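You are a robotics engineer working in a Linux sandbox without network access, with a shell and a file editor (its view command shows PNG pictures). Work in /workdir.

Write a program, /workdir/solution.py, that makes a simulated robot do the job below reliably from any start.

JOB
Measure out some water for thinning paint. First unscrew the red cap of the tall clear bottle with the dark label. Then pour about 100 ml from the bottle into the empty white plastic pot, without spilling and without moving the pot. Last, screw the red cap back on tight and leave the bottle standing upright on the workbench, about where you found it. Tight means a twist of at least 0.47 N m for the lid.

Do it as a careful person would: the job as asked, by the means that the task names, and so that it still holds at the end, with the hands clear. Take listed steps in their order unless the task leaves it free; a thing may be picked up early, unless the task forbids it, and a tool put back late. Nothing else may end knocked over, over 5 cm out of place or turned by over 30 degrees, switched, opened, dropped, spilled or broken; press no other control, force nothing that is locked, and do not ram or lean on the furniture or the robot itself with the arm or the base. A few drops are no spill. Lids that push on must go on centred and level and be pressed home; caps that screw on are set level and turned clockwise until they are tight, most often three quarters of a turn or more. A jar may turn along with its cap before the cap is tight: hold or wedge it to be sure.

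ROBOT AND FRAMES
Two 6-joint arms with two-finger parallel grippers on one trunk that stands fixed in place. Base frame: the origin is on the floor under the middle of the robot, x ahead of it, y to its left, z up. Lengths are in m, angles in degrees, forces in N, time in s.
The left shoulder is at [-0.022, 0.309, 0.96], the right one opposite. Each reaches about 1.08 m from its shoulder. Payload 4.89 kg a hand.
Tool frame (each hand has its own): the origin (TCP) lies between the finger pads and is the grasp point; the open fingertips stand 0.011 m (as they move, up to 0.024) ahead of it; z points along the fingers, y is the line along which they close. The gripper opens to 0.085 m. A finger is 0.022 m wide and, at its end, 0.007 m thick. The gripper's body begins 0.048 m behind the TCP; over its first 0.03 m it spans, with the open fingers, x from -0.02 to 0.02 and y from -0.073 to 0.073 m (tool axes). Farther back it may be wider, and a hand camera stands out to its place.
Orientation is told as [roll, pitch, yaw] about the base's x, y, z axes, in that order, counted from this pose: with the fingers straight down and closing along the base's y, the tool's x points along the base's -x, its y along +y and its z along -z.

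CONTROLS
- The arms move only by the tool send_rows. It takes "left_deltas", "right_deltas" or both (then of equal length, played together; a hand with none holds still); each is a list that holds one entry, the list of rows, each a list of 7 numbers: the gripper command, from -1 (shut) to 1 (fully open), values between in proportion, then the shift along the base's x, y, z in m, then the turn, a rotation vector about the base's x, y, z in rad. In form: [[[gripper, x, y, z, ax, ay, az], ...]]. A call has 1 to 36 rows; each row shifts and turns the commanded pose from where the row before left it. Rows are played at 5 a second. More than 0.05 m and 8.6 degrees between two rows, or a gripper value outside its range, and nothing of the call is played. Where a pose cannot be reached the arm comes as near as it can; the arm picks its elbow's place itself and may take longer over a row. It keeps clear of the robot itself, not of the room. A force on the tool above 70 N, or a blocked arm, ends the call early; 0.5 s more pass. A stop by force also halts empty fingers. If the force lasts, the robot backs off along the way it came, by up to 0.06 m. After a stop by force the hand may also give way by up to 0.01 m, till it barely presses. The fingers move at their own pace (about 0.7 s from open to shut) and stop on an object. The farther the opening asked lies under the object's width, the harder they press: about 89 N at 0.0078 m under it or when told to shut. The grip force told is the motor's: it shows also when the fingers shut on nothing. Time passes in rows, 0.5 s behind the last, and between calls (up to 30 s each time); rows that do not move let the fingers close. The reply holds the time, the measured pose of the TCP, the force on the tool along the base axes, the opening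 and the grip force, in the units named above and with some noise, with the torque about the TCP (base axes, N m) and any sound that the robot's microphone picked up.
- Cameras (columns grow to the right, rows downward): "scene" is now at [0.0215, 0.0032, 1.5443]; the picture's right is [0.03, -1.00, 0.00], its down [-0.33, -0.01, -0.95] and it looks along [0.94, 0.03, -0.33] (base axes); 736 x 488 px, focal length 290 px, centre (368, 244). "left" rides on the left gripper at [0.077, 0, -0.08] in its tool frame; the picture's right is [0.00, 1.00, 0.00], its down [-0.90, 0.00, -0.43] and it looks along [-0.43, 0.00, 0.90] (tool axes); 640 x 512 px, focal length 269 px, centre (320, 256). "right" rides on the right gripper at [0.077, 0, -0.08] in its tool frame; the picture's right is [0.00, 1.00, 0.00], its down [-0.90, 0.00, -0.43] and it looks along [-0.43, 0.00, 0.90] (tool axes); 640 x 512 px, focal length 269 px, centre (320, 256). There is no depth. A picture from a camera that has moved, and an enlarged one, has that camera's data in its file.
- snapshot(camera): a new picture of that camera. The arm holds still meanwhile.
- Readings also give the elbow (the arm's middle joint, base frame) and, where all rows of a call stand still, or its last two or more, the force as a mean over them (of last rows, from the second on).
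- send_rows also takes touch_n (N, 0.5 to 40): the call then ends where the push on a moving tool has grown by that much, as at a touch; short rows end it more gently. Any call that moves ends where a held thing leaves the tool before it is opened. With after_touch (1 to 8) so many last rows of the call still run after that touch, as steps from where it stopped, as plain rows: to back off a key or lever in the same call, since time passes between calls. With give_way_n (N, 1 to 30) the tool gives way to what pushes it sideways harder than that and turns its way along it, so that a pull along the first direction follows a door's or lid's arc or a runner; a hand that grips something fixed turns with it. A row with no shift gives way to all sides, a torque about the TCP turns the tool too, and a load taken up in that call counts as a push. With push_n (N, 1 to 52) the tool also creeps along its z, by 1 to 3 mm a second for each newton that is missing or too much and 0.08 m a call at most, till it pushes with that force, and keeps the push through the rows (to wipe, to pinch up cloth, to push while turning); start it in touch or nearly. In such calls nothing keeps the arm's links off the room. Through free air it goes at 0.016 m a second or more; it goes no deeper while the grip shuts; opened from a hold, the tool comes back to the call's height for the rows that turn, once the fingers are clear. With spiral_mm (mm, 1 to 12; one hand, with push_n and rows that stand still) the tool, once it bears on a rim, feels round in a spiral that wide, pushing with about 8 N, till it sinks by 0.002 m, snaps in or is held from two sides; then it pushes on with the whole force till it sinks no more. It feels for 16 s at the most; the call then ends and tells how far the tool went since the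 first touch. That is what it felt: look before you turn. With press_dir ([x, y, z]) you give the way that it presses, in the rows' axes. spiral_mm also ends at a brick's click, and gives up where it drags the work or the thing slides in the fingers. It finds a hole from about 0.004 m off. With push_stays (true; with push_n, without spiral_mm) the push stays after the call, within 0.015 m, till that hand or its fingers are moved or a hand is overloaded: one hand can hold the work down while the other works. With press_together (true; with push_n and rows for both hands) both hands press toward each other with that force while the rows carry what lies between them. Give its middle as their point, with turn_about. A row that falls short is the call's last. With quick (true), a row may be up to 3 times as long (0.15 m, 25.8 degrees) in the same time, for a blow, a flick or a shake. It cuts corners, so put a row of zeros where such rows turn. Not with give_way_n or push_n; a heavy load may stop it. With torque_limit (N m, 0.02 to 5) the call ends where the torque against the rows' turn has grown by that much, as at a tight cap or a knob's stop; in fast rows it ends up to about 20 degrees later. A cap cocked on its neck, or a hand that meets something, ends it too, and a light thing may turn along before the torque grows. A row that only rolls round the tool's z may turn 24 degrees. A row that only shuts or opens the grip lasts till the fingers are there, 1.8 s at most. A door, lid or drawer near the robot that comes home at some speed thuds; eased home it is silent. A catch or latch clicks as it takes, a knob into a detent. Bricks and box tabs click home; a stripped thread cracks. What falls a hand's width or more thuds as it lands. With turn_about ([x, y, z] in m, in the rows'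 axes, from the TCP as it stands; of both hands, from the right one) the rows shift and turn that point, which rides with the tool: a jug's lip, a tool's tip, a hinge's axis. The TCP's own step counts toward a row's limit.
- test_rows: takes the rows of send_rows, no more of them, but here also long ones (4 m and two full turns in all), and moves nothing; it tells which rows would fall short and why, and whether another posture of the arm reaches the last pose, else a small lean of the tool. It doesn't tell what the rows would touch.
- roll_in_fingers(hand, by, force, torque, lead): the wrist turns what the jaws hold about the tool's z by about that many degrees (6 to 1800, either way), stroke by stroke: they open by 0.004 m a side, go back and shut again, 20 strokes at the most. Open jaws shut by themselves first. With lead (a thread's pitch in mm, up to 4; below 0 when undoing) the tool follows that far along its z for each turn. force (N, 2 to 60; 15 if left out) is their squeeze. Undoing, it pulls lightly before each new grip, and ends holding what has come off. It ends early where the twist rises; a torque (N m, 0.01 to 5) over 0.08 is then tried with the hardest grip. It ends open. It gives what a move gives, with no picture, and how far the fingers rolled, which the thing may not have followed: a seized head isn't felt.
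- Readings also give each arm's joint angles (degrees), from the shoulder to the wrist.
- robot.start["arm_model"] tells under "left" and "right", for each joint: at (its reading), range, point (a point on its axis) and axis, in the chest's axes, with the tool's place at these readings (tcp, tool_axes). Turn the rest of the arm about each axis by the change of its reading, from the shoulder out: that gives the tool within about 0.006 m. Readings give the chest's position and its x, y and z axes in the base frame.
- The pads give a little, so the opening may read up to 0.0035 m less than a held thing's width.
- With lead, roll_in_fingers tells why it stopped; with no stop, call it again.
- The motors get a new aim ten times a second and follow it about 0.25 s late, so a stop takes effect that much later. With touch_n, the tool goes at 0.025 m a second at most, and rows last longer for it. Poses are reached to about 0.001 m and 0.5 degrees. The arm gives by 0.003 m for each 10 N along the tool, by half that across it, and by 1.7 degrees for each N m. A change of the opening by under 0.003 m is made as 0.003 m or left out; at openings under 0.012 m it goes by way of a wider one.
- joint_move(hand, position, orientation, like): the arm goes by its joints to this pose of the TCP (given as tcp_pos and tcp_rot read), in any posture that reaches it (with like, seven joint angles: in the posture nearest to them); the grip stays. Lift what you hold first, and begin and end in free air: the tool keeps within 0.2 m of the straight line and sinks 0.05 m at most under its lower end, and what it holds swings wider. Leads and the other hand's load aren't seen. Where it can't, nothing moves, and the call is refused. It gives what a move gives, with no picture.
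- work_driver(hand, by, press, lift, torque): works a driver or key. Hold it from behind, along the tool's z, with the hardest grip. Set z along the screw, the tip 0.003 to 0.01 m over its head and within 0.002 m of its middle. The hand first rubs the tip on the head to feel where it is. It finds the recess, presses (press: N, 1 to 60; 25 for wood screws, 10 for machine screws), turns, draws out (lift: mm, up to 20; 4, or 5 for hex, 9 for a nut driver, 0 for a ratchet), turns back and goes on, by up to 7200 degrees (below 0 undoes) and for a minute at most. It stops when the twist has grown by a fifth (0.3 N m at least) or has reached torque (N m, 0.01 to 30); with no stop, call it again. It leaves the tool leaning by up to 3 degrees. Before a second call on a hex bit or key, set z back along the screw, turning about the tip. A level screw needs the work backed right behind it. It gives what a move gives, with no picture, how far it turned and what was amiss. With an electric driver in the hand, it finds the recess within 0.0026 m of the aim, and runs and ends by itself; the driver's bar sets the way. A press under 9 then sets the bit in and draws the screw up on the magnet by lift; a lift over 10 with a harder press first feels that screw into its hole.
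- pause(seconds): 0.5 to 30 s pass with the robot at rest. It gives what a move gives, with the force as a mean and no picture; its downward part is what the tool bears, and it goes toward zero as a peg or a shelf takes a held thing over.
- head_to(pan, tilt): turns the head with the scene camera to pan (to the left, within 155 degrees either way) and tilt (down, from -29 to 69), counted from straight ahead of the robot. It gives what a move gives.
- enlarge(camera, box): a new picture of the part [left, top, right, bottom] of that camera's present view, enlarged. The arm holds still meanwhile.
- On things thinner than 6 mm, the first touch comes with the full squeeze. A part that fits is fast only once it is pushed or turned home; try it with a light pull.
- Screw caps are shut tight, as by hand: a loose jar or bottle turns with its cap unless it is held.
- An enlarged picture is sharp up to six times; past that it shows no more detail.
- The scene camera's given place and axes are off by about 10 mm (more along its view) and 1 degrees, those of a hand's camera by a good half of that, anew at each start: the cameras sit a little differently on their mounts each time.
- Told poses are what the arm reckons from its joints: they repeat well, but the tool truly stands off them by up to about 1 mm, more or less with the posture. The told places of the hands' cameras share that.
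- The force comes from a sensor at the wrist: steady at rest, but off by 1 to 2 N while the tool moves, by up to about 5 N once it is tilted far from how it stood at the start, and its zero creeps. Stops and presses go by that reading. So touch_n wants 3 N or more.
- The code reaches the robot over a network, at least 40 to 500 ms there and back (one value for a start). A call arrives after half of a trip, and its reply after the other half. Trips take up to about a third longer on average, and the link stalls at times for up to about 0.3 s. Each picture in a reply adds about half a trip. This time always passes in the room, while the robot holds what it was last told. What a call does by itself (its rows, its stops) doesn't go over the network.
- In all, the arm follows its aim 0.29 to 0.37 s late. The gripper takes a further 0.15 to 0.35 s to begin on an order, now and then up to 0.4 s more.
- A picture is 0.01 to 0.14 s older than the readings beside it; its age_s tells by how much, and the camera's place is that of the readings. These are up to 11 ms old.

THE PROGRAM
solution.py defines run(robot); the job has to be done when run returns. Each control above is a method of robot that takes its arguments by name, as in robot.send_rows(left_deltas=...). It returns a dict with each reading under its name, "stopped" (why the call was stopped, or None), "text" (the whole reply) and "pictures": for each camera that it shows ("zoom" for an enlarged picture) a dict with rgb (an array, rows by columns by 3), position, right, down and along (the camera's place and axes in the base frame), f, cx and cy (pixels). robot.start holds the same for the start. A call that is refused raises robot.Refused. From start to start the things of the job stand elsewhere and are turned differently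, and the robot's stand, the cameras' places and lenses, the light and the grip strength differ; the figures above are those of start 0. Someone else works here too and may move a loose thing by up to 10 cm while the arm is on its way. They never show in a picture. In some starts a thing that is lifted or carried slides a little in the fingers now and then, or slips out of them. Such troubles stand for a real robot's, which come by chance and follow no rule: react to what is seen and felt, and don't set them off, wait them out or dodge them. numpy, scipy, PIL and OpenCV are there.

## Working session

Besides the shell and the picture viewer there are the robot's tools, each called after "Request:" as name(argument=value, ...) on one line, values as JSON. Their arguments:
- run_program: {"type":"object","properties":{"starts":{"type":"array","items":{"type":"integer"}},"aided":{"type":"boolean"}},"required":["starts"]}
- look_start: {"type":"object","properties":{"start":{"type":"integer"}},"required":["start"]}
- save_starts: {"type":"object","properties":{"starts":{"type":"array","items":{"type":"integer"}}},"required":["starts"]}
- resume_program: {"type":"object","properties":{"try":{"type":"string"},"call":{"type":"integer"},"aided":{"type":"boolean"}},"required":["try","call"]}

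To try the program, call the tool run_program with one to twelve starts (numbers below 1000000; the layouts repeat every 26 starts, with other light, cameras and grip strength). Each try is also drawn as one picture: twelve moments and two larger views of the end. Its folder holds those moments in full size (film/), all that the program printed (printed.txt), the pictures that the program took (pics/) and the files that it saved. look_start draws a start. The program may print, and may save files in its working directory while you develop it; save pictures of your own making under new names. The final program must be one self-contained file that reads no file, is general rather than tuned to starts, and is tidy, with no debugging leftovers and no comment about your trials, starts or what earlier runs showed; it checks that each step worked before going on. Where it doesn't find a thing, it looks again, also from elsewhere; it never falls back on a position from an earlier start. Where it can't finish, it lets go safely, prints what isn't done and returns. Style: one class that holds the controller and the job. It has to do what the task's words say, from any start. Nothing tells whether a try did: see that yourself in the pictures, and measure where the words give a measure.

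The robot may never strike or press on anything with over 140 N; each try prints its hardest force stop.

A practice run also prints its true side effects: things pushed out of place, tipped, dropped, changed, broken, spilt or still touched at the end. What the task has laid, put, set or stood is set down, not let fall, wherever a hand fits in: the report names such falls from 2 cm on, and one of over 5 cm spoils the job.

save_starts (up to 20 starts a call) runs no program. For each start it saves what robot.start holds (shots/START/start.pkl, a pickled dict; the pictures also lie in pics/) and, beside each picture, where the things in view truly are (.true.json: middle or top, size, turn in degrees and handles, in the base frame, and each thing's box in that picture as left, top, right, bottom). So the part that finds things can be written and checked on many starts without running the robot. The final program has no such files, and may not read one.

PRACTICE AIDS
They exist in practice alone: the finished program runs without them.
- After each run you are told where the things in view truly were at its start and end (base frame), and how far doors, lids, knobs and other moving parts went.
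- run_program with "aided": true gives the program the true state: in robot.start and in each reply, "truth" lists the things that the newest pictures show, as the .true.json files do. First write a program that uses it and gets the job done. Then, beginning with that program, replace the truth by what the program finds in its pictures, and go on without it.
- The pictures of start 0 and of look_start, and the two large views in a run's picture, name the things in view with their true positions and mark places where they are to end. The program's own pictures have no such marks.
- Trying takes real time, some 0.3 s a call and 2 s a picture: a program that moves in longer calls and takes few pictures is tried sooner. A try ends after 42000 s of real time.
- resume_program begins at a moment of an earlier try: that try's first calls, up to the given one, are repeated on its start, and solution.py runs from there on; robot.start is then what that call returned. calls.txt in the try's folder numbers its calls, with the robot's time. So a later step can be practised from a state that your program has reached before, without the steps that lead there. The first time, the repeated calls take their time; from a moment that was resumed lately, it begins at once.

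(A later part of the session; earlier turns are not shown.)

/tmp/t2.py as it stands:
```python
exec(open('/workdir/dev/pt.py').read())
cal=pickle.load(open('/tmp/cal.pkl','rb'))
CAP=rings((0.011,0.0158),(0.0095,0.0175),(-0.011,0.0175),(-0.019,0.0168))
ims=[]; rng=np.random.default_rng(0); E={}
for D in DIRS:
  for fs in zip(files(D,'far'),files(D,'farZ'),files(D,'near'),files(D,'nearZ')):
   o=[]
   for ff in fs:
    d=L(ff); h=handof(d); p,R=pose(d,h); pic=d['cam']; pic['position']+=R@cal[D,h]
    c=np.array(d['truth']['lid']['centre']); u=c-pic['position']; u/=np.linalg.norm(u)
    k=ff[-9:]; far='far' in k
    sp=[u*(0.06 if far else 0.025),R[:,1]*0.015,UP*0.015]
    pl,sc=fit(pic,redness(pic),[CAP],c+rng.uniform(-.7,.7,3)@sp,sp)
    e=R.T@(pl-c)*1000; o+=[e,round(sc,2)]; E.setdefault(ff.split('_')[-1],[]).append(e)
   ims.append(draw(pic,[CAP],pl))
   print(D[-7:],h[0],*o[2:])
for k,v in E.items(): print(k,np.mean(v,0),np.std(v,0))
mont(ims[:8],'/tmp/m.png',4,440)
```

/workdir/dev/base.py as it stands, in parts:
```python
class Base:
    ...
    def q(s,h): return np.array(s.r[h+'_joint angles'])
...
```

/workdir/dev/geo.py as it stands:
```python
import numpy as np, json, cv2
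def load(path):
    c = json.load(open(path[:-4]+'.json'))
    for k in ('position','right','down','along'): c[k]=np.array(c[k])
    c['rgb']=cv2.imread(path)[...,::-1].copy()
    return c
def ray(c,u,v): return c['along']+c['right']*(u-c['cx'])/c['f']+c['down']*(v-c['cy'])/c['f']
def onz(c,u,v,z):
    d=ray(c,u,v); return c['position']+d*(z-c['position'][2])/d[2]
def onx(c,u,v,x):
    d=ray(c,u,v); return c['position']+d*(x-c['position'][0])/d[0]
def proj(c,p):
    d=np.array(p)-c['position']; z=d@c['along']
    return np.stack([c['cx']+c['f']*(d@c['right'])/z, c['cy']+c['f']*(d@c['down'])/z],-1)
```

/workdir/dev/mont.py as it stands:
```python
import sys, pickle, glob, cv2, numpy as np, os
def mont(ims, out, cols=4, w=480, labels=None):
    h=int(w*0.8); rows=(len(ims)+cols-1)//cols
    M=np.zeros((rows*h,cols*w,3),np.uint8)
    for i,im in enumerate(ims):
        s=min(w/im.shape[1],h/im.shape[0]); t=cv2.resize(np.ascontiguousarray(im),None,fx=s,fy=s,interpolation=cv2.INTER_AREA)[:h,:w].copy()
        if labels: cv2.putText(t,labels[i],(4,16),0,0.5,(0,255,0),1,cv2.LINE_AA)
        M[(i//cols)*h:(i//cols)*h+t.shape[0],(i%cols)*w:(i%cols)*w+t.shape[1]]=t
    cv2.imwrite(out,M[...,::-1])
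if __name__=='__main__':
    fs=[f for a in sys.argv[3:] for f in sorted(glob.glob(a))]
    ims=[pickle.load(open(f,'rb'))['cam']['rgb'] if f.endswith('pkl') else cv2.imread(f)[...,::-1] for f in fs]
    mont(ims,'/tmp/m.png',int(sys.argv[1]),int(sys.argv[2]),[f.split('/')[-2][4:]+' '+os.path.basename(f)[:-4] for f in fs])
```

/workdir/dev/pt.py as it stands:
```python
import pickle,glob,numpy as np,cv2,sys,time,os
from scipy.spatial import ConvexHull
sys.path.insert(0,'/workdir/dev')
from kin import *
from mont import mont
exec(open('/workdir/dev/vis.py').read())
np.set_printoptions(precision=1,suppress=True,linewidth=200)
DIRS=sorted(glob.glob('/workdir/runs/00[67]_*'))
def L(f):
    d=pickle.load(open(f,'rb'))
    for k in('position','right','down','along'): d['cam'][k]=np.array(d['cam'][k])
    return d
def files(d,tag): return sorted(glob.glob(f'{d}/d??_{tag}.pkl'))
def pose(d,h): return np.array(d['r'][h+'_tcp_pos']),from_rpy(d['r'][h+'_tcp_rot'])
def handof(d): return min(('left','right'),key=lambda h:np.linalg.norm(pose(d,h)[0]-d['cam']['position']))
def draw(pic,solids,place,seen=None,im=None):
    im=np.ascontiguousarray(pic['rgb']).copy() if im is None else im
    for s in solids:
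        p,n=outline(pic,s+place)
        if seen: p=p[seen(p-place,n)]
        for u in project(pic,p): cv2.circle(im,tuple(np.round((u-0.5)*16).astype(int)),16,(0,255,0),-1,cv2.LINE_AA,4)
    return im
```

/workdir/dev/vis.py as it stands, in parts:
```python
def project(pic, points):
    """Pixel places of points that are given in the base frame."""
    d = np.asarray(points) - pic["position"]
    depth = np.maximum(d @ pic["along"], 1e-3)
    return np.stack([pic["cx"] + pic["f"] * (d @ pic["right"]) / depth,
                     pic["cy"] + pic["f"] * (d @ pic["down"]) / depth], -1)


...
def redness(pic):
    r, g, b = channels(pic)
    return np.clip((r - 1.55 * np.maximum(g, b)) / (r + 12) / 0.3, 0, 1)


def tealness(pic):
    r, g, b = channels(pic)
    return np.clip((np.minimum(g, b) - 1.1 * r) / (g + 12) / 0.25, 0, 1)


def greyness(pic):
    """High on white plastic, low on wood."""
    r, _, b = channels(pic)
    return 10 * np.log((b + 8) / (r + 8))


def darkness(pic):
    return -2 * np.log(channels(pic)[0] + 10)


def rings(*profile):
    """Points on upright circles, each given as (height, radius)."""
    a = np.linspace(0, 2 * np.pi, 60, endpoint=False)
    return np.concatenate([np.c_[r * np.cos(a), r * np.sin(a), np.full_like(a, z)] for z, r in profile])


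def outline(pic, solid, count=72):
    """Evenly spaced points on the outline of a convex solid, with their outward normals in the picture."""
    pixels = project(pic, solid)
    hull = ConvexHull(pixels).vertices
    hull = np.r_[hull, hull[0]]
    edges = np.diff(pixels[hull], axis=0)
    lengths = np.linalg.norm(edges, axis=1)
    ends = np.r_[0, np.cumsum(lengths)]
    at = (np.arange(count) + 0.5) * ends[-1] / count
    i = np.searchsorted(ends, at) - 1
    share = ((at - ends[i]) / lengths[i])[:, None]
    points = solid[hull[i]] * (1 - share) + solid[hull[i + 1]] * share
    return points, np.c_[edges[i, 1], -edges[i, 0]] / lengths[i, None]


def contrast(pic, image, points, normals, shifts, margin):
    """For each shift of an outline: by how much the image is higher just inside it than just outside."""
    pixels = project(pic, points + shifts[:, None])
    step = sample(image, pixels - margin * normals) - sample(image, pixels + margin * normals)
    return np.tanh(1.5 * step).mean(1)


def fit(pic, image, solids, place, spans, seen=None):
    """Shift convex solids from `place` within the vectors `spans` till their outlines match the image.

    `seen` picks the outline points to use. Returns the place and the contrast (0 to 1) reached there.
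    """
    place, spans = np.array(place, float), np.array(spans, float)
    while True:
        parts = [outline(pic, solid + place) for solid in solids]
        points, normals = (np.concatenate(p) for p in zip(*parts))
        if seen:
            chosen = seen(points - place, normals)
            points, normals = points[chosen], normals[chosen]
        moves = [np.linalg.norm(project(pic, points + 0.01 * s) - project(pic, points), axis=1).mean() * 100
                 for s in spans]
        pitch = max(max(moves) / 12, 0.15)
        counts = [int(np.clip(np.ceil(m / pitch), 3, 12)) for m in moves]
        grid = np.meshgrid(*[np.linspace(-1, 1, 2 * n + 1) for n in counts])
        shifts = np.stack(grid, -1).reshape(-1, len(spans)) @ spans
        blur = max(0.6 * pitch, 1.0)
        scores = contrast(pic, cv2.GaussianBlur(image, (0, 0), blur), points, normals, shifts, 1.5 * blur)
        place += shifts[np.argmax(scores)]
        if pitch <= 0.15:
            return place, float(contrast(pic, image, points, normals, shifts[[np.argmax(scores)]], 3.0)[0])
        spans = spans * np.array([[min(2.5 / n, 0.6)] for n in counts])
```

View /tmp/m.png

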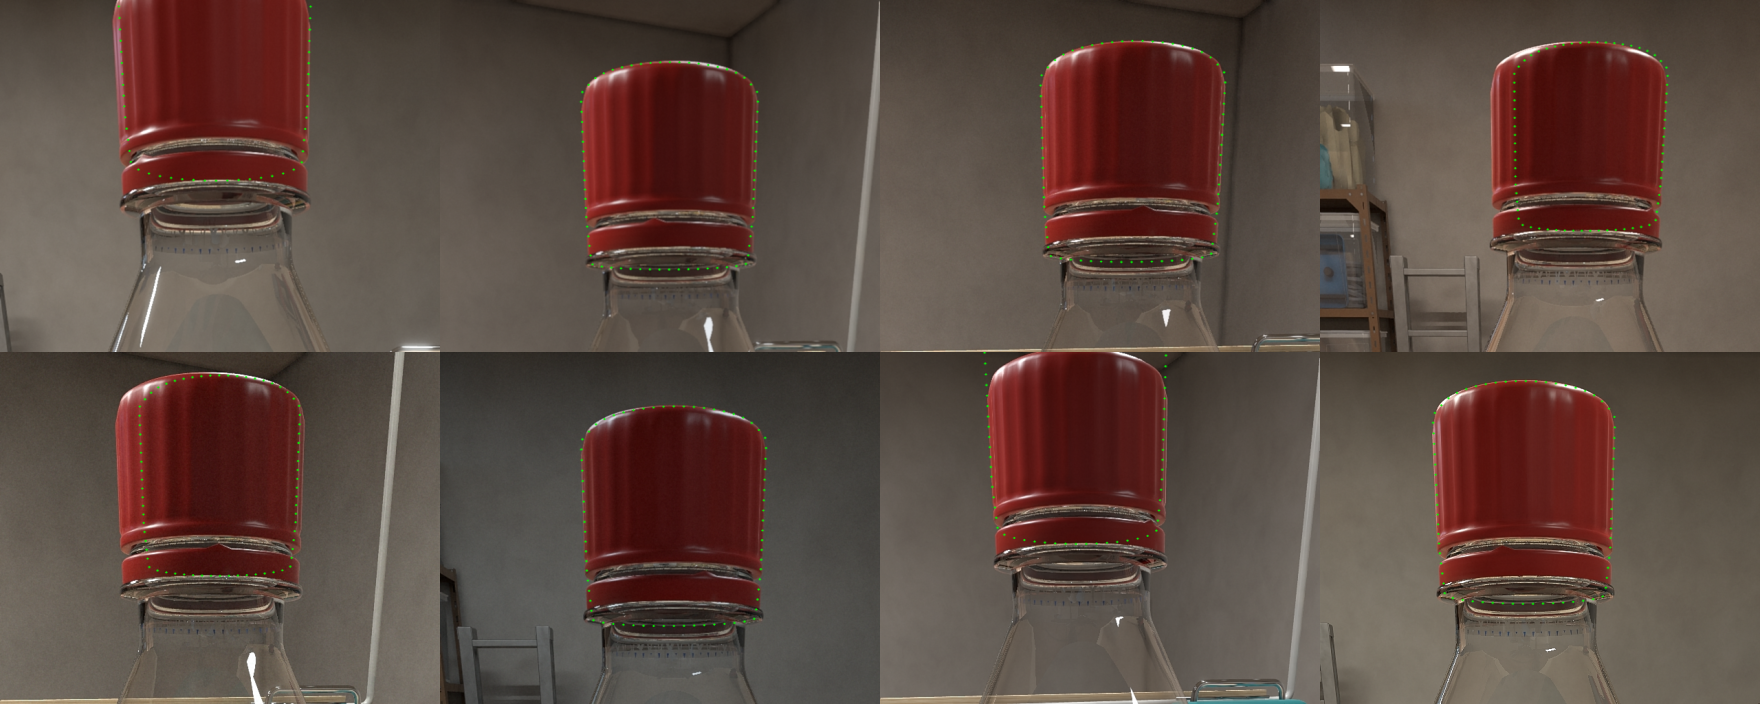

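```bash
cd /workdir; python3 - <<'E'
s=open('dev/vis.py').read()
s=s.replace("""    return np.clip((r - 1.55 * np.maximum(g, b)) / (r + 12) / 0.3, 0, 1)""","""    return np.clip((r - g - np.abs(g - b)) / (r + 30) / 0.45, 0, 1.3)""")
open('dev/vis.py','w').write(s)
s=open('/tmp/t2.py').read()
s=s.replace("CAP=rings((0.011,0.0158),(0.0095,0.0175),(-0.011,0.0175),(-0.019,0.0168))","CAP=rings((0.011,0.0150),(0.0105,0.0162),(0.009,0.0170),(-0.011,0.0170))\nseen=lambda q,n:q[:,2]>-0.0105")
s=s.replace("@sp,sp)","@sp,sp,seen)").replace("[CAP],pl))","[CAP],pl,seen))")
open('/tmp/t2.py','w').write(s)
E
python3 /tmp/t2.py
```

```text
_start0 r [-0.6 -1.2  1.4] 0.89 [-0.1 -1.8 -0.4] 0.55 [-0.8 -1.7  0.3] 0.49
_start0 l [-2.   2.7  2.5] 0.89 [-1.1 -0.1  1.9] 0.82 [-1.2  0.2  1.7] 0.78
_start1 l [2.9 2.4 1.3] 0.9 [ 0.9  0.7 -0.4] 0.85 [ 1.2  0.7 -0.1] 0.75
start10 l [1.7 2.1 2. ] 0.9 [1.5 1.7 2.1] 0.87 [1.9 1.6 1.9] 0.72
start11 l [0.4 0.7 1.1] 0.86 [-0.9  0.3  0.1] 0.84 [-1.   0.4 -0.3] 0.75
start12 r [-1.4  2.5  1.6] 0.89 [-0.5  2.   2.4] 0.86 [-0.2  2.   0.8] 0.71
start12 l [ 1.1 -2.5  1.4] 0.87 [-1.1 -2.2 -0.4] 0.72 [ 0.3 -2.2  0.8] 0.61
start13 r [-0.5 -2.5  0.9] 0.9 [ 0.3 -1.9  2.2] 0.86 [ 0.2 -2.   1.6] 0.77
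start13 l [3.1 1.6 1.6] 0.89 [-1.   0.5 -1.6] 0.67 [ 1.3  0.7 -0.1] 0.55
start15 l [-1.6 -1.2  2.5] 0.88 [ 0.1 -0.3  1.2] 0.77 [-0.1 -0.3  1.2] 0.69
_start3 r [2.4 1.8 0.7] 0.88 [-1.8  1.5 -1.7] 0.67 [ 0.4  1.7 -1. ] 0.6
_start3 l [1.3 0.2 0.8] 0.87 [-3.8 -0.9 -4. ] 0.61 [-0.9 -0.7 -1.4] 0.54
_start4 l [ 2.  -2.1  2. ] 0.92 [ 1.  -0.2  1.3] 0.87 [ 1.4 -0.1  0.7] 0.74
_start5 l [ 1.8 -0.2  2. ] 0.89 [ 0.5 -0.3  0.7] 0.85 [ 0.5 -0.   0.3] 0.81
_start6 r [-1.1  2.3  1.6] 0.89 [0.3 0.7 3. ] 0.86 [-0.1  0.7  1.4] 0.76
_start6 l [0.6 0.6 1.2] 0.91 [0.9 0.6 0.3] 0.86 [0.6 0.7 0.1] 0.78
_start7 l [-0.9  1.3  3.8] 0.89 [-0.4  0.1  3. ] 0.88 [-0.7  0.3  2.1] 0.85
_start8 r [ 0.1 -0.5  2.3] 0.9 [ 0.9 -0.2  3.5] 0.85 [ 0.6 -0.1  2. ] 0.77
_start8 l [ 0.5 -1.2  2.7] 0.91 [ 0.4 -0.3  1.7] 0.86 [ 0.7 -0.4  2. ] 0.75
_start9 l [1.7 0.7 0.1] 0.84 [ 0.6 -0.4  0.5] 0.85 [ 0.6 -0.1 -0.2] 0.77
far.pkl [-0.   0.2 11.4] [1.7 1.8 4.1]
farZ.pkl [0.6 0.4 1.7] [1.5 1.7 0.8]
near.pkl [-0.2 -0.   0.8] [1.2 1.1 1.8]
nearZ.pkl [0.2 0.1 0.7] [0.8 1.1 1. ]
```

```bash
cd /workdir; cat > /tmp/t3.py <<'E'
exec(open('/workdir/dev/pt.py').read())
ims=[]
for D in DIRS[:6]:
  for tag in('caplift','neck'):
    d=L(files(D,tag)[0]); pic=d['cam']; p,R=pose(d,'left')
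    u=project(pic,p+[0,0,0.1]).astype(int)
    ims.append(cv2.resize(pic['rgb'][u[1]-48:u[1]+64,u[0]-70:u[0]+70],None,fx=3,fy=3,interpolation=cv2.INTER_CUBIC))
mont(ims,'/tmp/m.png',4,420)
E
python3 /tmp/t3.py
```

```text
(no output)
```

View /tmp/m.png

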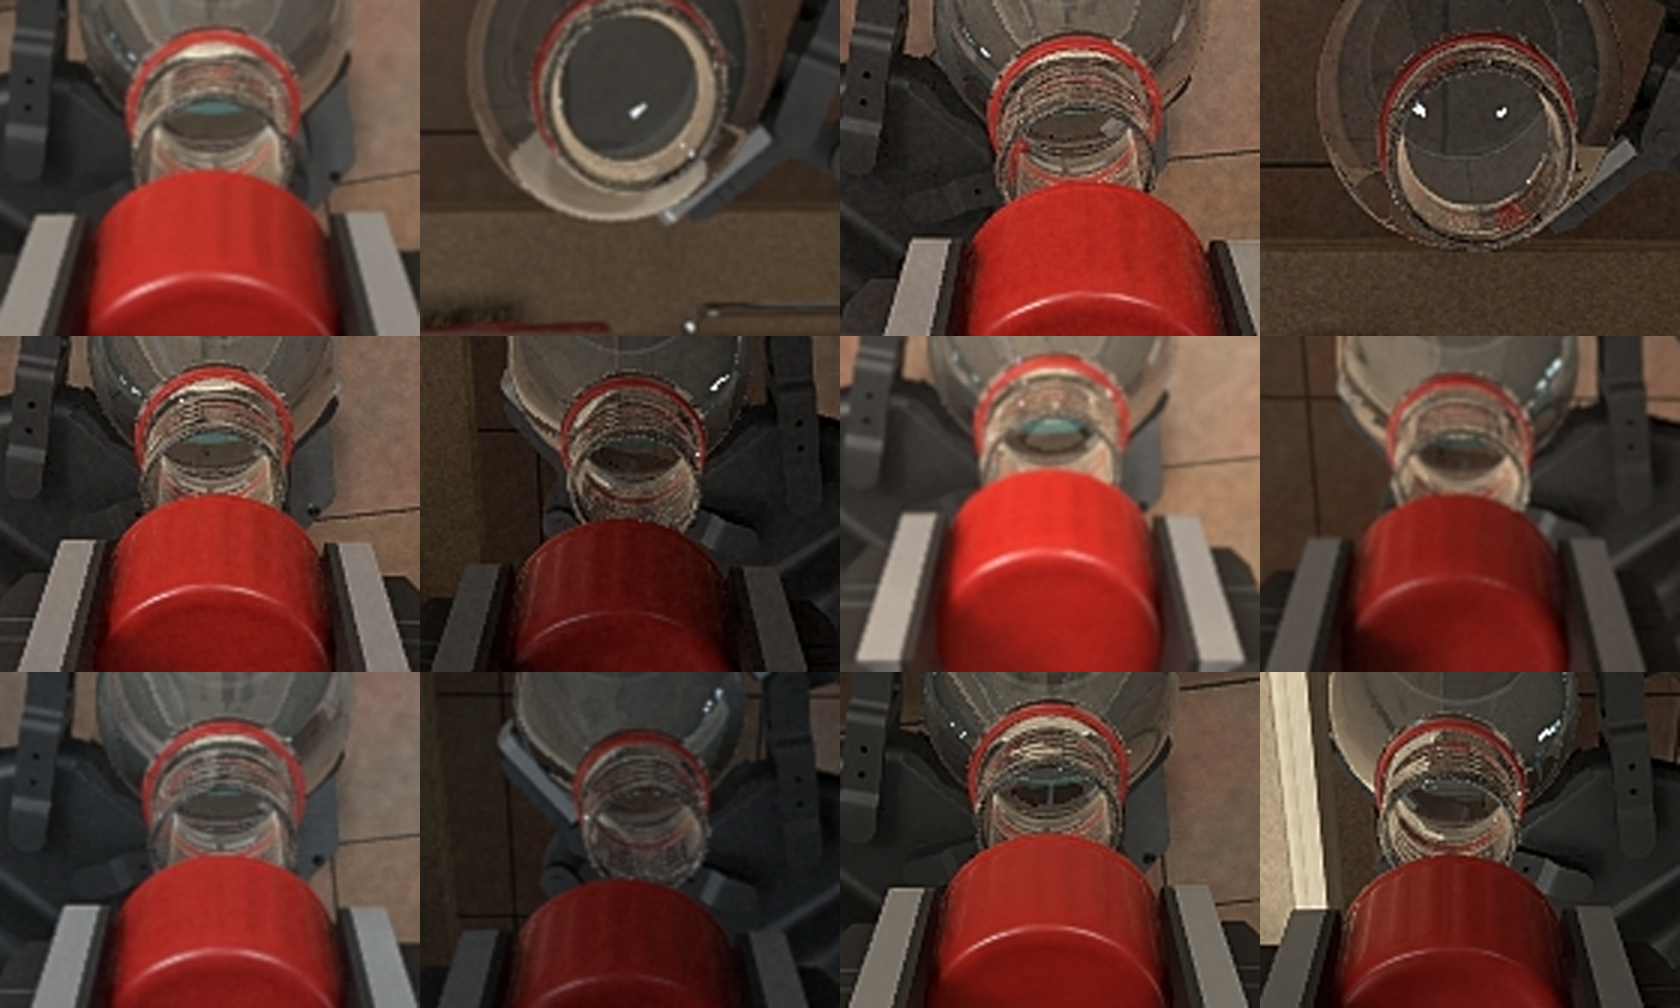

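```bash
cd /workdir; cat > /tmp/t4.py <<'E'
exec(open('/workdir/dev/pt.py').read())
cal=pickle.load(open('/tmp/cal.pkl','rb'))
CAP=rings((0.011,0.0150),(0.0105,0.0162),(0.009,0.0170),(-0.011,0.0170))
seen=lambda q,n:q[:,2]>-0.0105
ims=[]; rng=np.random.default_rng(0); E=[]
for D in DIRS:
    d=L(files(D,'capfar')[0]); p,R=pose(d,'right'); pic=d['cam']
    tips=[np.array([[x,s*.0426,z] for x in(-.011,.011) for z in(-.024,.011)])@R.T for s in(1,-1)]
    sn=lambda q,n:(q@R)[:,2]>-0.022
    pl,sc=fit(pic,darkness(pic),tips,p,0.02*R.T,sn); off=R.T@(p-pl)
    ims.append(draw(pic,tips,pl,sn))
    d=L(files(D,'capfarZ')[0]); pic=d['cam']; pic['position']+=R@off
    c=np.array(d['truth']['lid']['centre']); u=c-pic['position']; u/=np.linalg.norm(u)
    sp=[u*0.025,pic['right']*0.015,pic['down']*0.015]
    pl,sc2=fit(pic,redness(pic),[CAP],c+rng.uniform(-.7,.7,3)@sp,sp,seen)
    print(D[-7:],off*1000,round(sc,2),cal.get((D,'right'),np.zeros(0))*1000,'cap',(pl-c)*1000,round(sc2,2), end=' | label ')
    LAB=rings((0,0.038),(-0.02,0.038))
    for tag in('held','open','pot','tilted','back'):
        f=files(D,tag); d=L(f[0] if tag=='pot' else f[-1]); p,R=pose(d,'left'); pic=d['cam']; pic['position']+=R@cal[D,'left']
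        a=np.linspace(-1.35,1.35,41); arc=np.c_[0*a,np.sin(a),-np.cos(a)]*0.038
        pts=p+arc@R.T; uv=project(pic,pts); t=np.gradient(uv,axis=0); n=np.c_[t[:,1],-t[:,0]]; n/=np.linalg.norm(n,axis=1)[:,None]
        g=np.stack(np.meshgrid(np.arange(-.035,.02,.0005),[0.],np.arange(-.008,.008,.0005)),-1).reshape(-1,3)
        s=contrast(pic,tealness(pic),pts,n,g@R.T,2.5); b=g[np.argmax(s)]
        tr=R.T@(np.array(d['truth']['deionised water bottle']['centre'])-p)
        print(np.round((b-tr)[[0,2]]*1000).astype(int),round(s.max(),1),end=' ')
    print()
mont(ims[:8],'/tmp/m.png',4,440)
E
python3 /tmp/t4.py
```

```text
_start0 [-9.5  2.   9.7] 0.88 [-6.6 -0.4 10.4] cap [ 2.5  0.1 -1.4] 0.87 | label [13  4] 0.6 [12  5] 0.4 [13  4] 0.1 [9 5] 0.1 [9 5] 0.2 
_start1 [-7.  -3.9 12.9] 0.86 [] cap [ 3.6 -0.1 -3.5] 0.82 | label [15  4] 0.3 [16  3] 0.4 [15  4] 0.3 [18  2] 0.1 [17  4] 0.4 
start10 [-5.1  1.8 -2.6] 0.84 [] cap [ 1.6  0.9 -2.1] 0.88 | label [12  6] 0.5 [16  4] 0.6 [16  2] 0.1 [12  4] 0.2 [16  3] 0.4 
start11 [-2.5 -1.2 -9.2] 0.81 [] cap [ 1.7  0.2 -1.8] 0.85 | label [7 6] 0.2 [13  3] 0.4 [13  3] 0.3 [10  5] 0.2 [11  3] 0.4 
start12 [ 0.  -0.6  3.3] 0.84 [ 2.2 -0.2  1.7] cap [ 4.4 -0.2 -2.8] 0.83 | label [13  5] 0.8 [14  4] 0.8 [14  5] 0.8 [12  5] 0.6 [22  3] 0.0 
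start13 [-4.2  0.6  0.5] 0.84 [-1.9  1.4  0.4] cap [ 3.6 -0.3 -4.4] 0.88 | label [13  4] 0.6 [14  4] 0.7 [14  4] 0.6 [14  4] 0.7 [15  4] 0.6 
start15 [0.5 2.  3.4] 0.82 [] cap [ 3.3 -0.7 -1.6] 0.83 | label [11  6] 0.5 [16  4] 0.7 [15  4] 0.5 [14  4] 0.7 [16  4] 0.7 
_start3 [-4.  -0.9  8.3] 0.85 [-3.4 -1.3  6.9] cap [ 2.7  0.7 -4.6] 0.89 | label [12  3] 0.7 [13  2] 0.6 [16  1] 0.3 [11  4] 0.3 [9 2] 0.1 
_start4 [-8.4 -1.3  7.2] 0.86 [] cap [ 2.2  0.2 -3.7] 0.82 | label [13  6] 0.7 [17  4] 0.6 [16  4] 0.6 [17  2] 0.6 [17  4] 0.6 
_start5 [-0.5 -3.9  0.9] 0.79 [] cap [ 4.2  0.8 -4.4] 0.82 | label [14  4] 0.6 [10  6] 0.3 [13  3] 0.1 [7 3] 0.1 [11  4] 0.2 
_start6 [ 1.3 -1.3  1.5] 0.84 [3.8 0.2 2.5] cap [ 2.7  0.6 -1.7] 0.85 | label [13  4] 0.8 [14  3] 0.6 [11  3] 0.1 [10  2] 0.1 [11  2] 0.1 
_start7 [-3.4 -1.6 -6.4] 0.86 [] cap [ 1.9  0.8 -2.9] 0.87 | label [9 7] 0.6 [14  5] 0.7 [14  5] 0.5 [12  5] 0.6 [13  6] 0.7 
_start8 [ 2.  -0.9 -6.1] 0.84 [ 2.9 -0.9 -5.6] cap [ 1.8  0.1 -2. ] 0.88 | label [13  5] 0.7 [14  5] 0.7 [14  4] 0.6 [12  5] 0.7 [13  5] 0.7 
_start9 [-1.   2.1 -5.5] 0.81 [] cap [ 3.6 -0.  -4.4] 0.89 | label [9 7] 0.5 [14  3] 0.7 [13  4] 0.7 [13  4] 0.7 [14  4] 0.7 
```

View /tmp/m.png

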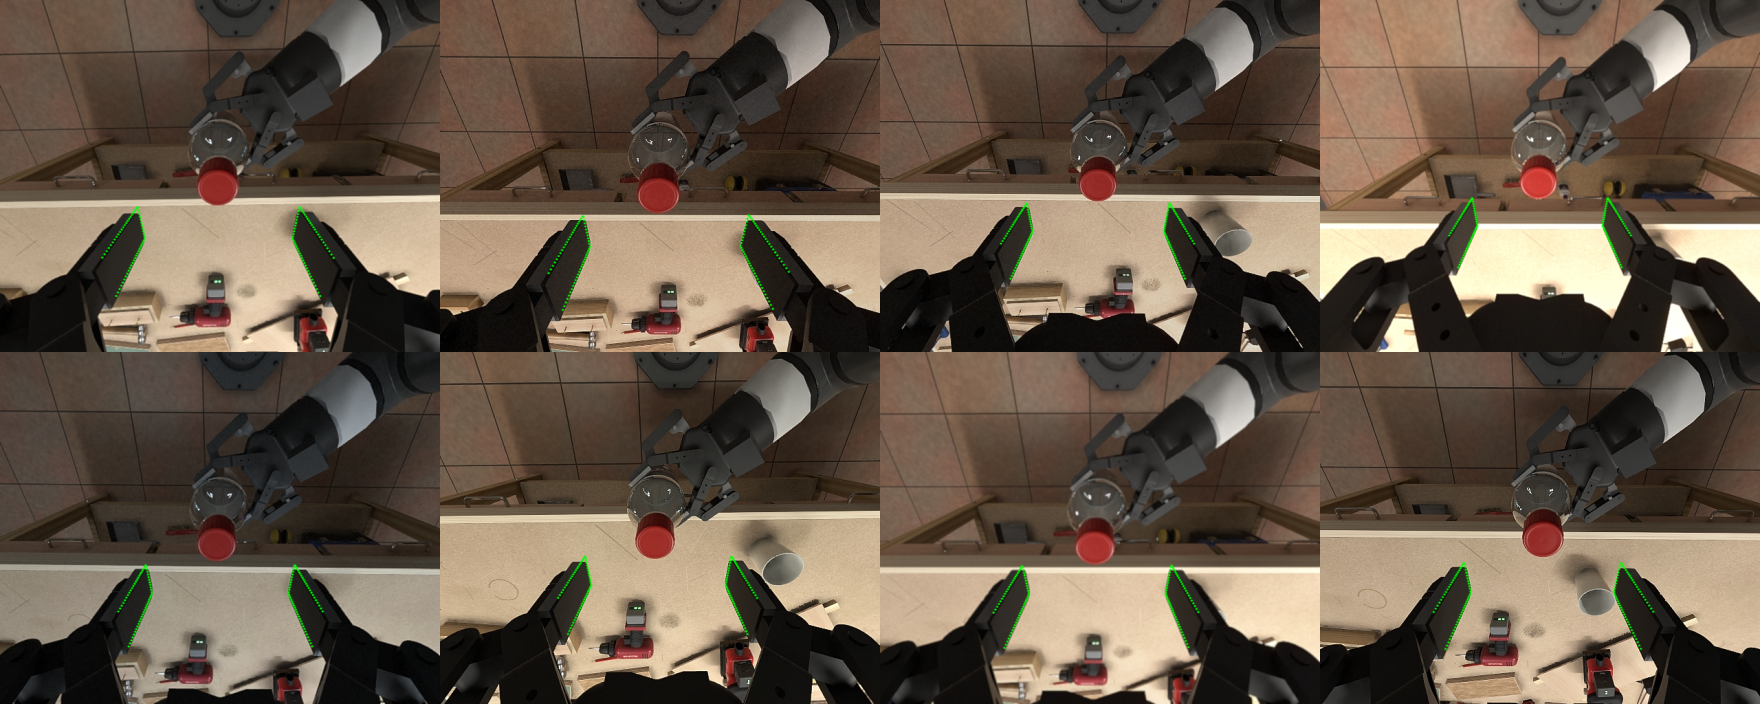

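```bash
cd /workdir; python3 - <<'E'
s=open('dev/vis.py').read()
s=s.replace('''def outline(pic, solid, count=72):
    """Evenly spaced points on the outline of a convex solid, with their outward normals in the picture."""
    pixels = project(pic, solid)
    hull = ConvexHull(pixels).vertices
''','''def outline(pic, solid, convex=True, count=72):
    """Evenly spaced points on the outline of a solid, with their outward normals in the picture.

    A solid that is not convex is given as the loop of its outline, clockwise in the picture.
    """
    pixels = project(pic, solid)
    hull = ConvexHull(pixels).vertices if convex else np.arange(len(solid))
''')
s=s.replace("spans, seen=None):","spans, seen=None, convex=True):").replace("outline(pic, solid + place) for","outline(pic, solid + place, convex) for")
open('dev/vis.py','w').write(s)
s=open('dev/pt.py').read()
s=s.replace("seen=None,im=None)","seen=None,im=None,convex=True)").replace("outline(pic,s+place)","outline(pic,s+place,convex)")
open('dev/pt.py','w').write(s)
E
cat > /tmp/t5.py <<'E'
exec(open('/workdir/dev/pt.py').read())
cal=pickle.load(open('/tmp/cal.pkl','rb'))
ims=[]; rng=np.random.default_rng(0); E=[]
a=np.linspace(-1.33,1.33,25); arc=np.c_[0*a,np.sin(a),-np.cos(a)]*0.0165
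BAND=np.r_[arc+[0.0022,0,0],arc[::-1]-[0.0022,0,0]]
for D in DIRS:
    print(D[-7:],end=' ')
    for tag in('open','pot','tilted','back'):
        f=files(D,tag); d=L(f[0] if tag=='pot' else f[-1]); p,R=pose(d,'left'); pic=d['cam']; pic['position']+=R@cal[D,'left']
        pl,sc=fit(pic,redness(pic),[BAND@R.T],p+R@[0.08,0,0.002],[R[:,0]*0.022,R[:,1]*0.003,R[:,2]*0.012],convex=False)
        tr=R.T@(np.array(d['truth']['deionised water bottle']['centre'])-p); b=R.T@(pl-p)
        print(np.round([b[0]*1000-tr[0]*1000,b[1]*1000,b[2]*1000,tr[2]*1000]).astype(int),round(sc,2),end=' ')
    ims.append(draw(pic,[BAND@R.T],pl,convex=False)[:240,170:470])
    d=L(files(D,'potZ')[0]); p,R=pose(d,'left'); pic=d['cam']; pic['position']+=R@cal[D,'left']
    c=np.r_[d['truth']['mixing pot']['centre'][:2],0.995]; u=c-pic['position']; u/=np.linalg.norm(u)
    sp=[u*0.04,pic['right']*0.02,pic['down']*0.02]
    pl,sc=fit(pic,greyness(pic),[rings((0,0.0436))],c+rng.uniform(-.7,.7,3)@sp,sp)
    print('pot',(pl-c)*1000,round(sc,2))
mont(ims,'/tmp/m.png',5,360)
E
python3 /tmp/t5.py
```

```text
_start0 [101   0  13   1] 0.71 [100   1  11   0] 0.73 [99  0  8  0] 0.73 [100   0  10   0] 0.75 pot [-3.6 -0.5  1.5] 0.99
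_start1 [102   2  16   4] 0.73 [102   1  15   3] 0.69 [101   0  15   3] 0.73 [102   2  16   3] 0.72 pot [-2.3  0.8  5.6] 0.97
start10 [103   3  15   1] 0.73 [104   2  16   0] 0.7 [103   1  12   0] 0.72 [102   0  10   1] 0.76 pot [-1.7  1.1  2.6] 0.99
start11 [99  0  5  3] 0.49 [99  0  6  4] 0.47 [101   0  12   2] 0.46 [98  0  4  3] 0.48 pot [-1.2  2.1  1.9] 0.99
start12 [99 -1  4  3] 0.38 [99 -1  2  2] 0.44 [101   0  10   2] 0.39 [98 -4  4  0] 0.81 pot [-0.4  3.2  5. ] 0.99
start13 [100   0   3   2] 0.26 [100   0   4   3] 0.26 [100   0   5   2] 0.22 [100   1   3   2] 0.26 pot [-1.5  2.4  2.9] 0.99
start15 [101   0  10   3] 0.49 [104   1  22   3] 0.45 [103   0  19   3] 0.52 [104   2  20   3] 0.48 pot [ 0.3  2.3 -0. ] 0.99
_start3 [95  1 21 -1] 0.15 [95  0 21 -1] 0.11 [95  0 25 -1] 0.14 [99  1  2 -1] 0.67 pot [-2.1  2.5  3.6] 0.99
_start4 [102  -1  15   4] 0.75 [104  -1  23   3] 0.72 [101  -2  14   4] 0.69 [102  -1  15   3] 0.75 pot [1.9 4.  2.2] 1.0
_start5 [101   2  11   0] 0.76 [101   0  13   0] 0.71 [100   0   6  -2] 0.73 [100  -1   3  -2] 0.77 pot [-0.6  3.7  3.4] 0.99
_start6 [101   1  12   2] 0.74 [98  2  5  1] 0.81 [98 -3  5  1] 0.8 [98 -2  3  1] 0.82 pot [-1.8  1.   2.3] 0.99
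_start7 [100  -2  16   2] 0.83 [100  -2  20   3] 0.81 [99  0 19  3] 0.78 [100  -2  17   2] 0.84 pot [-1.  2.  0.] 0.99
_start8 [103   0  15   1] 0.71 [103   0  16   2] 0.68 [102   0  16   2] 0.71 [102   1  15   1] 0.7 pot [0.4 3.1 1.2] 0.99
_start9 [102   2  14   2] 0.76 [102   3  15   1] 0.74 [100   2  13   1] 0.76 [102   2  14   1] 0.77 pot [-1.8  1.9  4.3] 0.99
```

View /tmp/m.png

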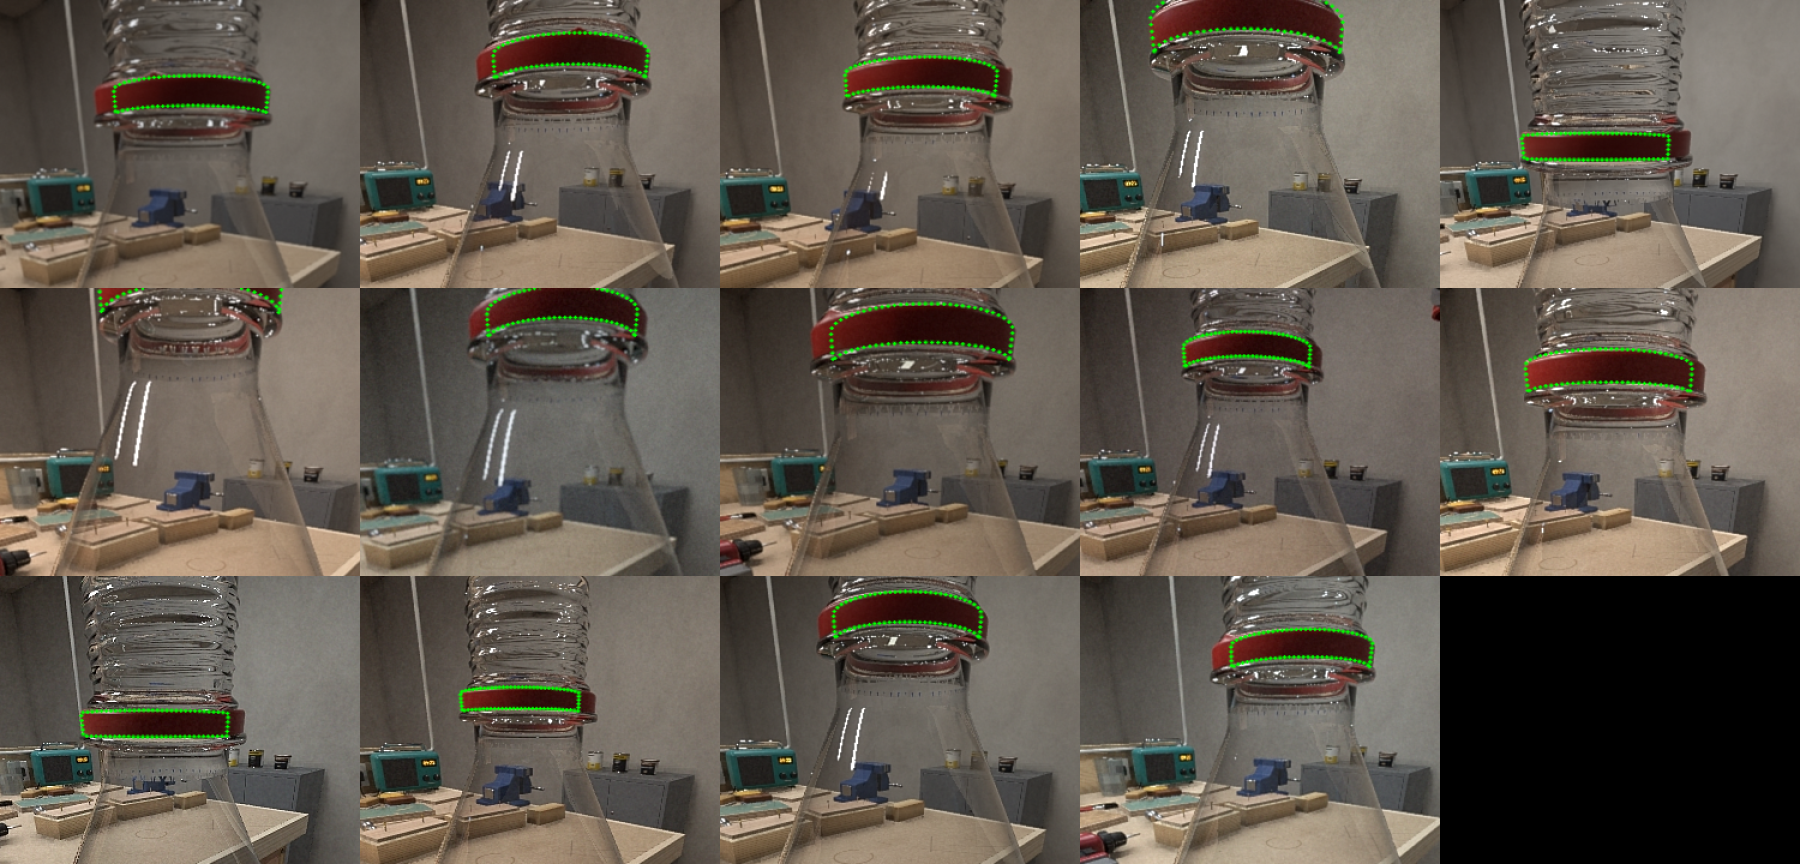

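```bash
cd /workdir; sed -i 's/0.0022,0,0/0.0018,0,0/g' /tmp/t5.py; python3 /tmp/t5.py | cut -c1-112; cat > /tmp/t6.py <<'E'
exec(open('/workdir/dev/pt.py').read())
CAP=rings((0.011,0.0150),(0.0105,0.0162),(0.009,0.0170),(-0.011,0.0170))
HELD=rings((0.011,0.0150),(0.0105,0.0162),(0.009,0.0170),(-0.011,0.0173))
RING=rings((0.0018,0.0165),(-0.0018,0.0165))
ims=[]
for D in DIRS:
    print(D[-7:],end=' ')
    for tag in('caplift','cappark','neck','neckZ'):
        d=L(files(D,tag)[0]); p,R=pose(d,'right'); pic=d['cam']
        c=p+R@[0,0,0.012]; u=c-pic['position']; u/=np.linalg.norm(u)
        pl,sc=fit(pic,redness(pic),[HELD],c,[u*0.02,pic['right']*0.016,pic['down']*0.016])
        tr=R.T@(np.array(d['truth']['lid']['centre'])-p)
        print(R.T@(pl-p)*1000,round(tr[2]*1000),round(sc,2),end=' ')
        if tag=='neck':
            im=draw(pic,[HELD],pl); red=redness(pic)
            cv2.fillConvexPoly(red,cv2.convexHull(project(pic,pl+HELD*1.15).astype(np.int32)),0)
            c=pose(d,'left')[0]+[0,0,0.09]; u=c-pic['position']; u/=np.linalg.norm(u)
            seen=lambda q,n:n[:,1]<0.1
            pl,sc=fit(pic,red,[RING],c,[u*0.03,pic['right']*0.02,pic['down']*0.02],seen)
            print('ring',round(sc,2),end=' '); im=draw(pic,[RING],pl,seen,im)
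            ims.append(im[170:400,180:460])
    print()
mont(ims,'/tmp/m.png',5,360)
E
python3 /tmp/t6.py
```

```text
_start0 [99 -1  4  1] 0.78 [99  0  2  0] 0.79 [98 -2 -1  0] 0.76 [98 -2  0  0] 0.79 pot [-3.6 -0.5  1.5] 0.99
_start1 [100   0   6   4] 0.76 [100   0   7   3] 0.76 [99 -1  5  3] 0.73 [100   0   6   3] 0.76 pot [-2.3  0.8  
start10 [101   0   5   1] 0.82 [101   1   2   0] 0.8 [101  -1   0   0] 0.77 [101   0   2   1] 0.83 pot [-1.7  1.
start11 [99  0  4  3] 0.58 [98  0  5  4] 0.58 [98 -1  5  2] 0.49 [98  0  4  3] 0.59 pot [-1.2  2.1  1.9] 0.99
start12 [99 -1  4  3] 0.36 [99 -1  2  2] 0.44 [98 -1  3  2] 0.4 [98 -2 -6  0] 0.8 pot [-0.4  3.2  5. ] 0.99
start13 [99  0  3  2] 0.24 [99  0  4  3] 0.24 [94  1 25  2] 0.15 [100   1   3   2] 0.23 pot [-1.5  2.4  2.9] 0.9
start15 [100   0   7   3] 0.62 [100   0   9   3] 0.63 [100   0   8   3] 0.61 [100   0   7   3] 0.61 pot [ 0.3  2
_start3 [95 -1 20 -1] 0.15 [95  3 21 -1] 0.13 [94  0 20 -1] 0.12 [96 -1 -6 -1] 0.75 pot [-2.1  2.5  3.6] 0.99
_start4 [100   1   6   4] 0.81 [100   1   6   3] 0.8 [99 -1  5  4] 0.75 [100   0   6   3] 0.8 pot [1.9 4.  2.2] 
_start5 [99  1  1  0] 0.82 [99  0  1  0] 0.83 [98 -1 -3 -2] 0.79 [98  0 -3 -2] 0.84 pot [-0.6  3.7  3.4] 0.99
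_start6 [99  0  1  2] 0.79 [98  0 -4  1] 0.81 [98  0 -4  1] 0.79 [98  0 -5  1] 0.83 pot [-1.8  1.   2.3] 0.99
_start7 [99  0  6  2] 0.86 [99  0  7  3] 0.84 [98  0  6  3] 0.83 [99  0  5  2] 0.86 pot [-1.  2.  0.] 0.99
_start8 [100   0   4   1] 0.82 [100   0   5   2] 0.79 [98 -1  3  2] 0.74 [99  0  4  1] 0.81 pot [0.4 3.1 1.2] 0.
_start9 [100  -1   2   2] 0.82 [99  0  4  1] 0.8 [98 -1  2  1] 0.76 [99 -1  3  1] 0.82 pot [-1.8  1.9  4.3] 0.99
_start0 [ 6.6 -0.4  3.4] 12 0.86 [ 6.7 -0.5 -0.9] 8 0.86 [ 4.9 -2.5  0.8] 8 0.66 ring 0.59 [18.6 -8.7 15.3] 8 0.07 
_start1 [4.7 1.8 1.4] 14 0.88 [5.  1.7 1.5] 14 0.88 [5.3 4.7 2.5] 14 0.7 ring 0.72 [ 10.8 -11.3  26.6] 13 0.22 
start10 [ 0.9 -0.5 16.9] 13 0.89 [ 1.1 -0.6 16.4] 13 0.89 [ 2.3 -0.6 16.6] 13 0.71 ring 0.77 [ 1.5  0.1 17.5] 13 0.54 
start11 [ 2.7 -1.1 22.7] 13 0.91 [ 3.  -1.6 22.8] 13 0.9 [-0.3 -0.8 23. ] 12 0.83 ring 0.75 [-0.2 -0.7 22.8] 12 0.58 
start12 [ 0.8 -0.3 11.2] 13 0.89 [ 0.6 -0.1 11.9] 13 0.89 [-1.9 -1.4 12.3] 13 0.79 ring 0.77 [-1.7 -1.4 12.2] 13 0.56 
start13 [ 3.6 -2.1 14.1] 13 0.88 [ 3.4 -2.2 14.4] 13 0.87 [ 1.4 -1.8 15.5] 13 0.78 ring 0.73 [ 2.  -2.1 14.9] 13 0.59 
start15 [ 0.6 -2.2  9.5] 12 0.9 [ 0.9 -2.5  9.2] 12 0.9 [-1.3 -3.2 10.2] 13 0.79 ring 0.75 [-1.8 -2.8 10.4] 13 0.59 
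_start3 [4.5 1.9 9. ] 15 0.88 [4.9 1.3 9.2] 15 0.88 [3.5 0.1 9. ] 15 0.77 ring 0.81 [3.2 0.3 9.1] 15 0.55 
_start4 [4.4 1.1 7.3] 12 0.89 [4.1 1.  7.7] 13 0.89 [4.2 2.3 8.8] 13 0.76 ring 0.78 [4.5 2.4 8.4] 13 0.55 
_start5 [-3.2  1.3 12.9] 13 0.88 [-3.3  1.4 12.9] 12 0.89 [-4.6  2.8 13. ] 12 0.73 ring 0.78 [-4.1  2.8 12.7] 12 0.56 
_start6 [-3.2 -0.4 11.3] 12 0.9 [-3.3 -0.3 11.6] 12 0.9 [-5.   0.4 12. ] 12 0.82 ring 0.8 [-4.8  0.3 12.1] 11 0.6 
_start7 [ 3.4  0.8 20.4] 12 0.89 [ 3.7  0.5 20.1] 12 0.88 [ 2.1  0.4 21.1] 12 0.75 ring 0.72 [ 1.8  1.1 21.6] 12 0.56 
_start8 [-1.8  1.1 19.2] 13 0.9 [-1.1  1.1 19.1] 13 0.89 [-2.7 -0.6 19.7] 12 0.8 ring 0.75 [-3.1 -0.2 19.9] 13 0.58 
_start9 [ 0.1 -0.2 19.6] 12 0.86 [ 0.1 -0.4 19.6] 13 0.87 [-0.5 -2.  20.3] 12 0.75 ring 0.77 [ 0.2 -2.2 19.6] 12 0.56 
```

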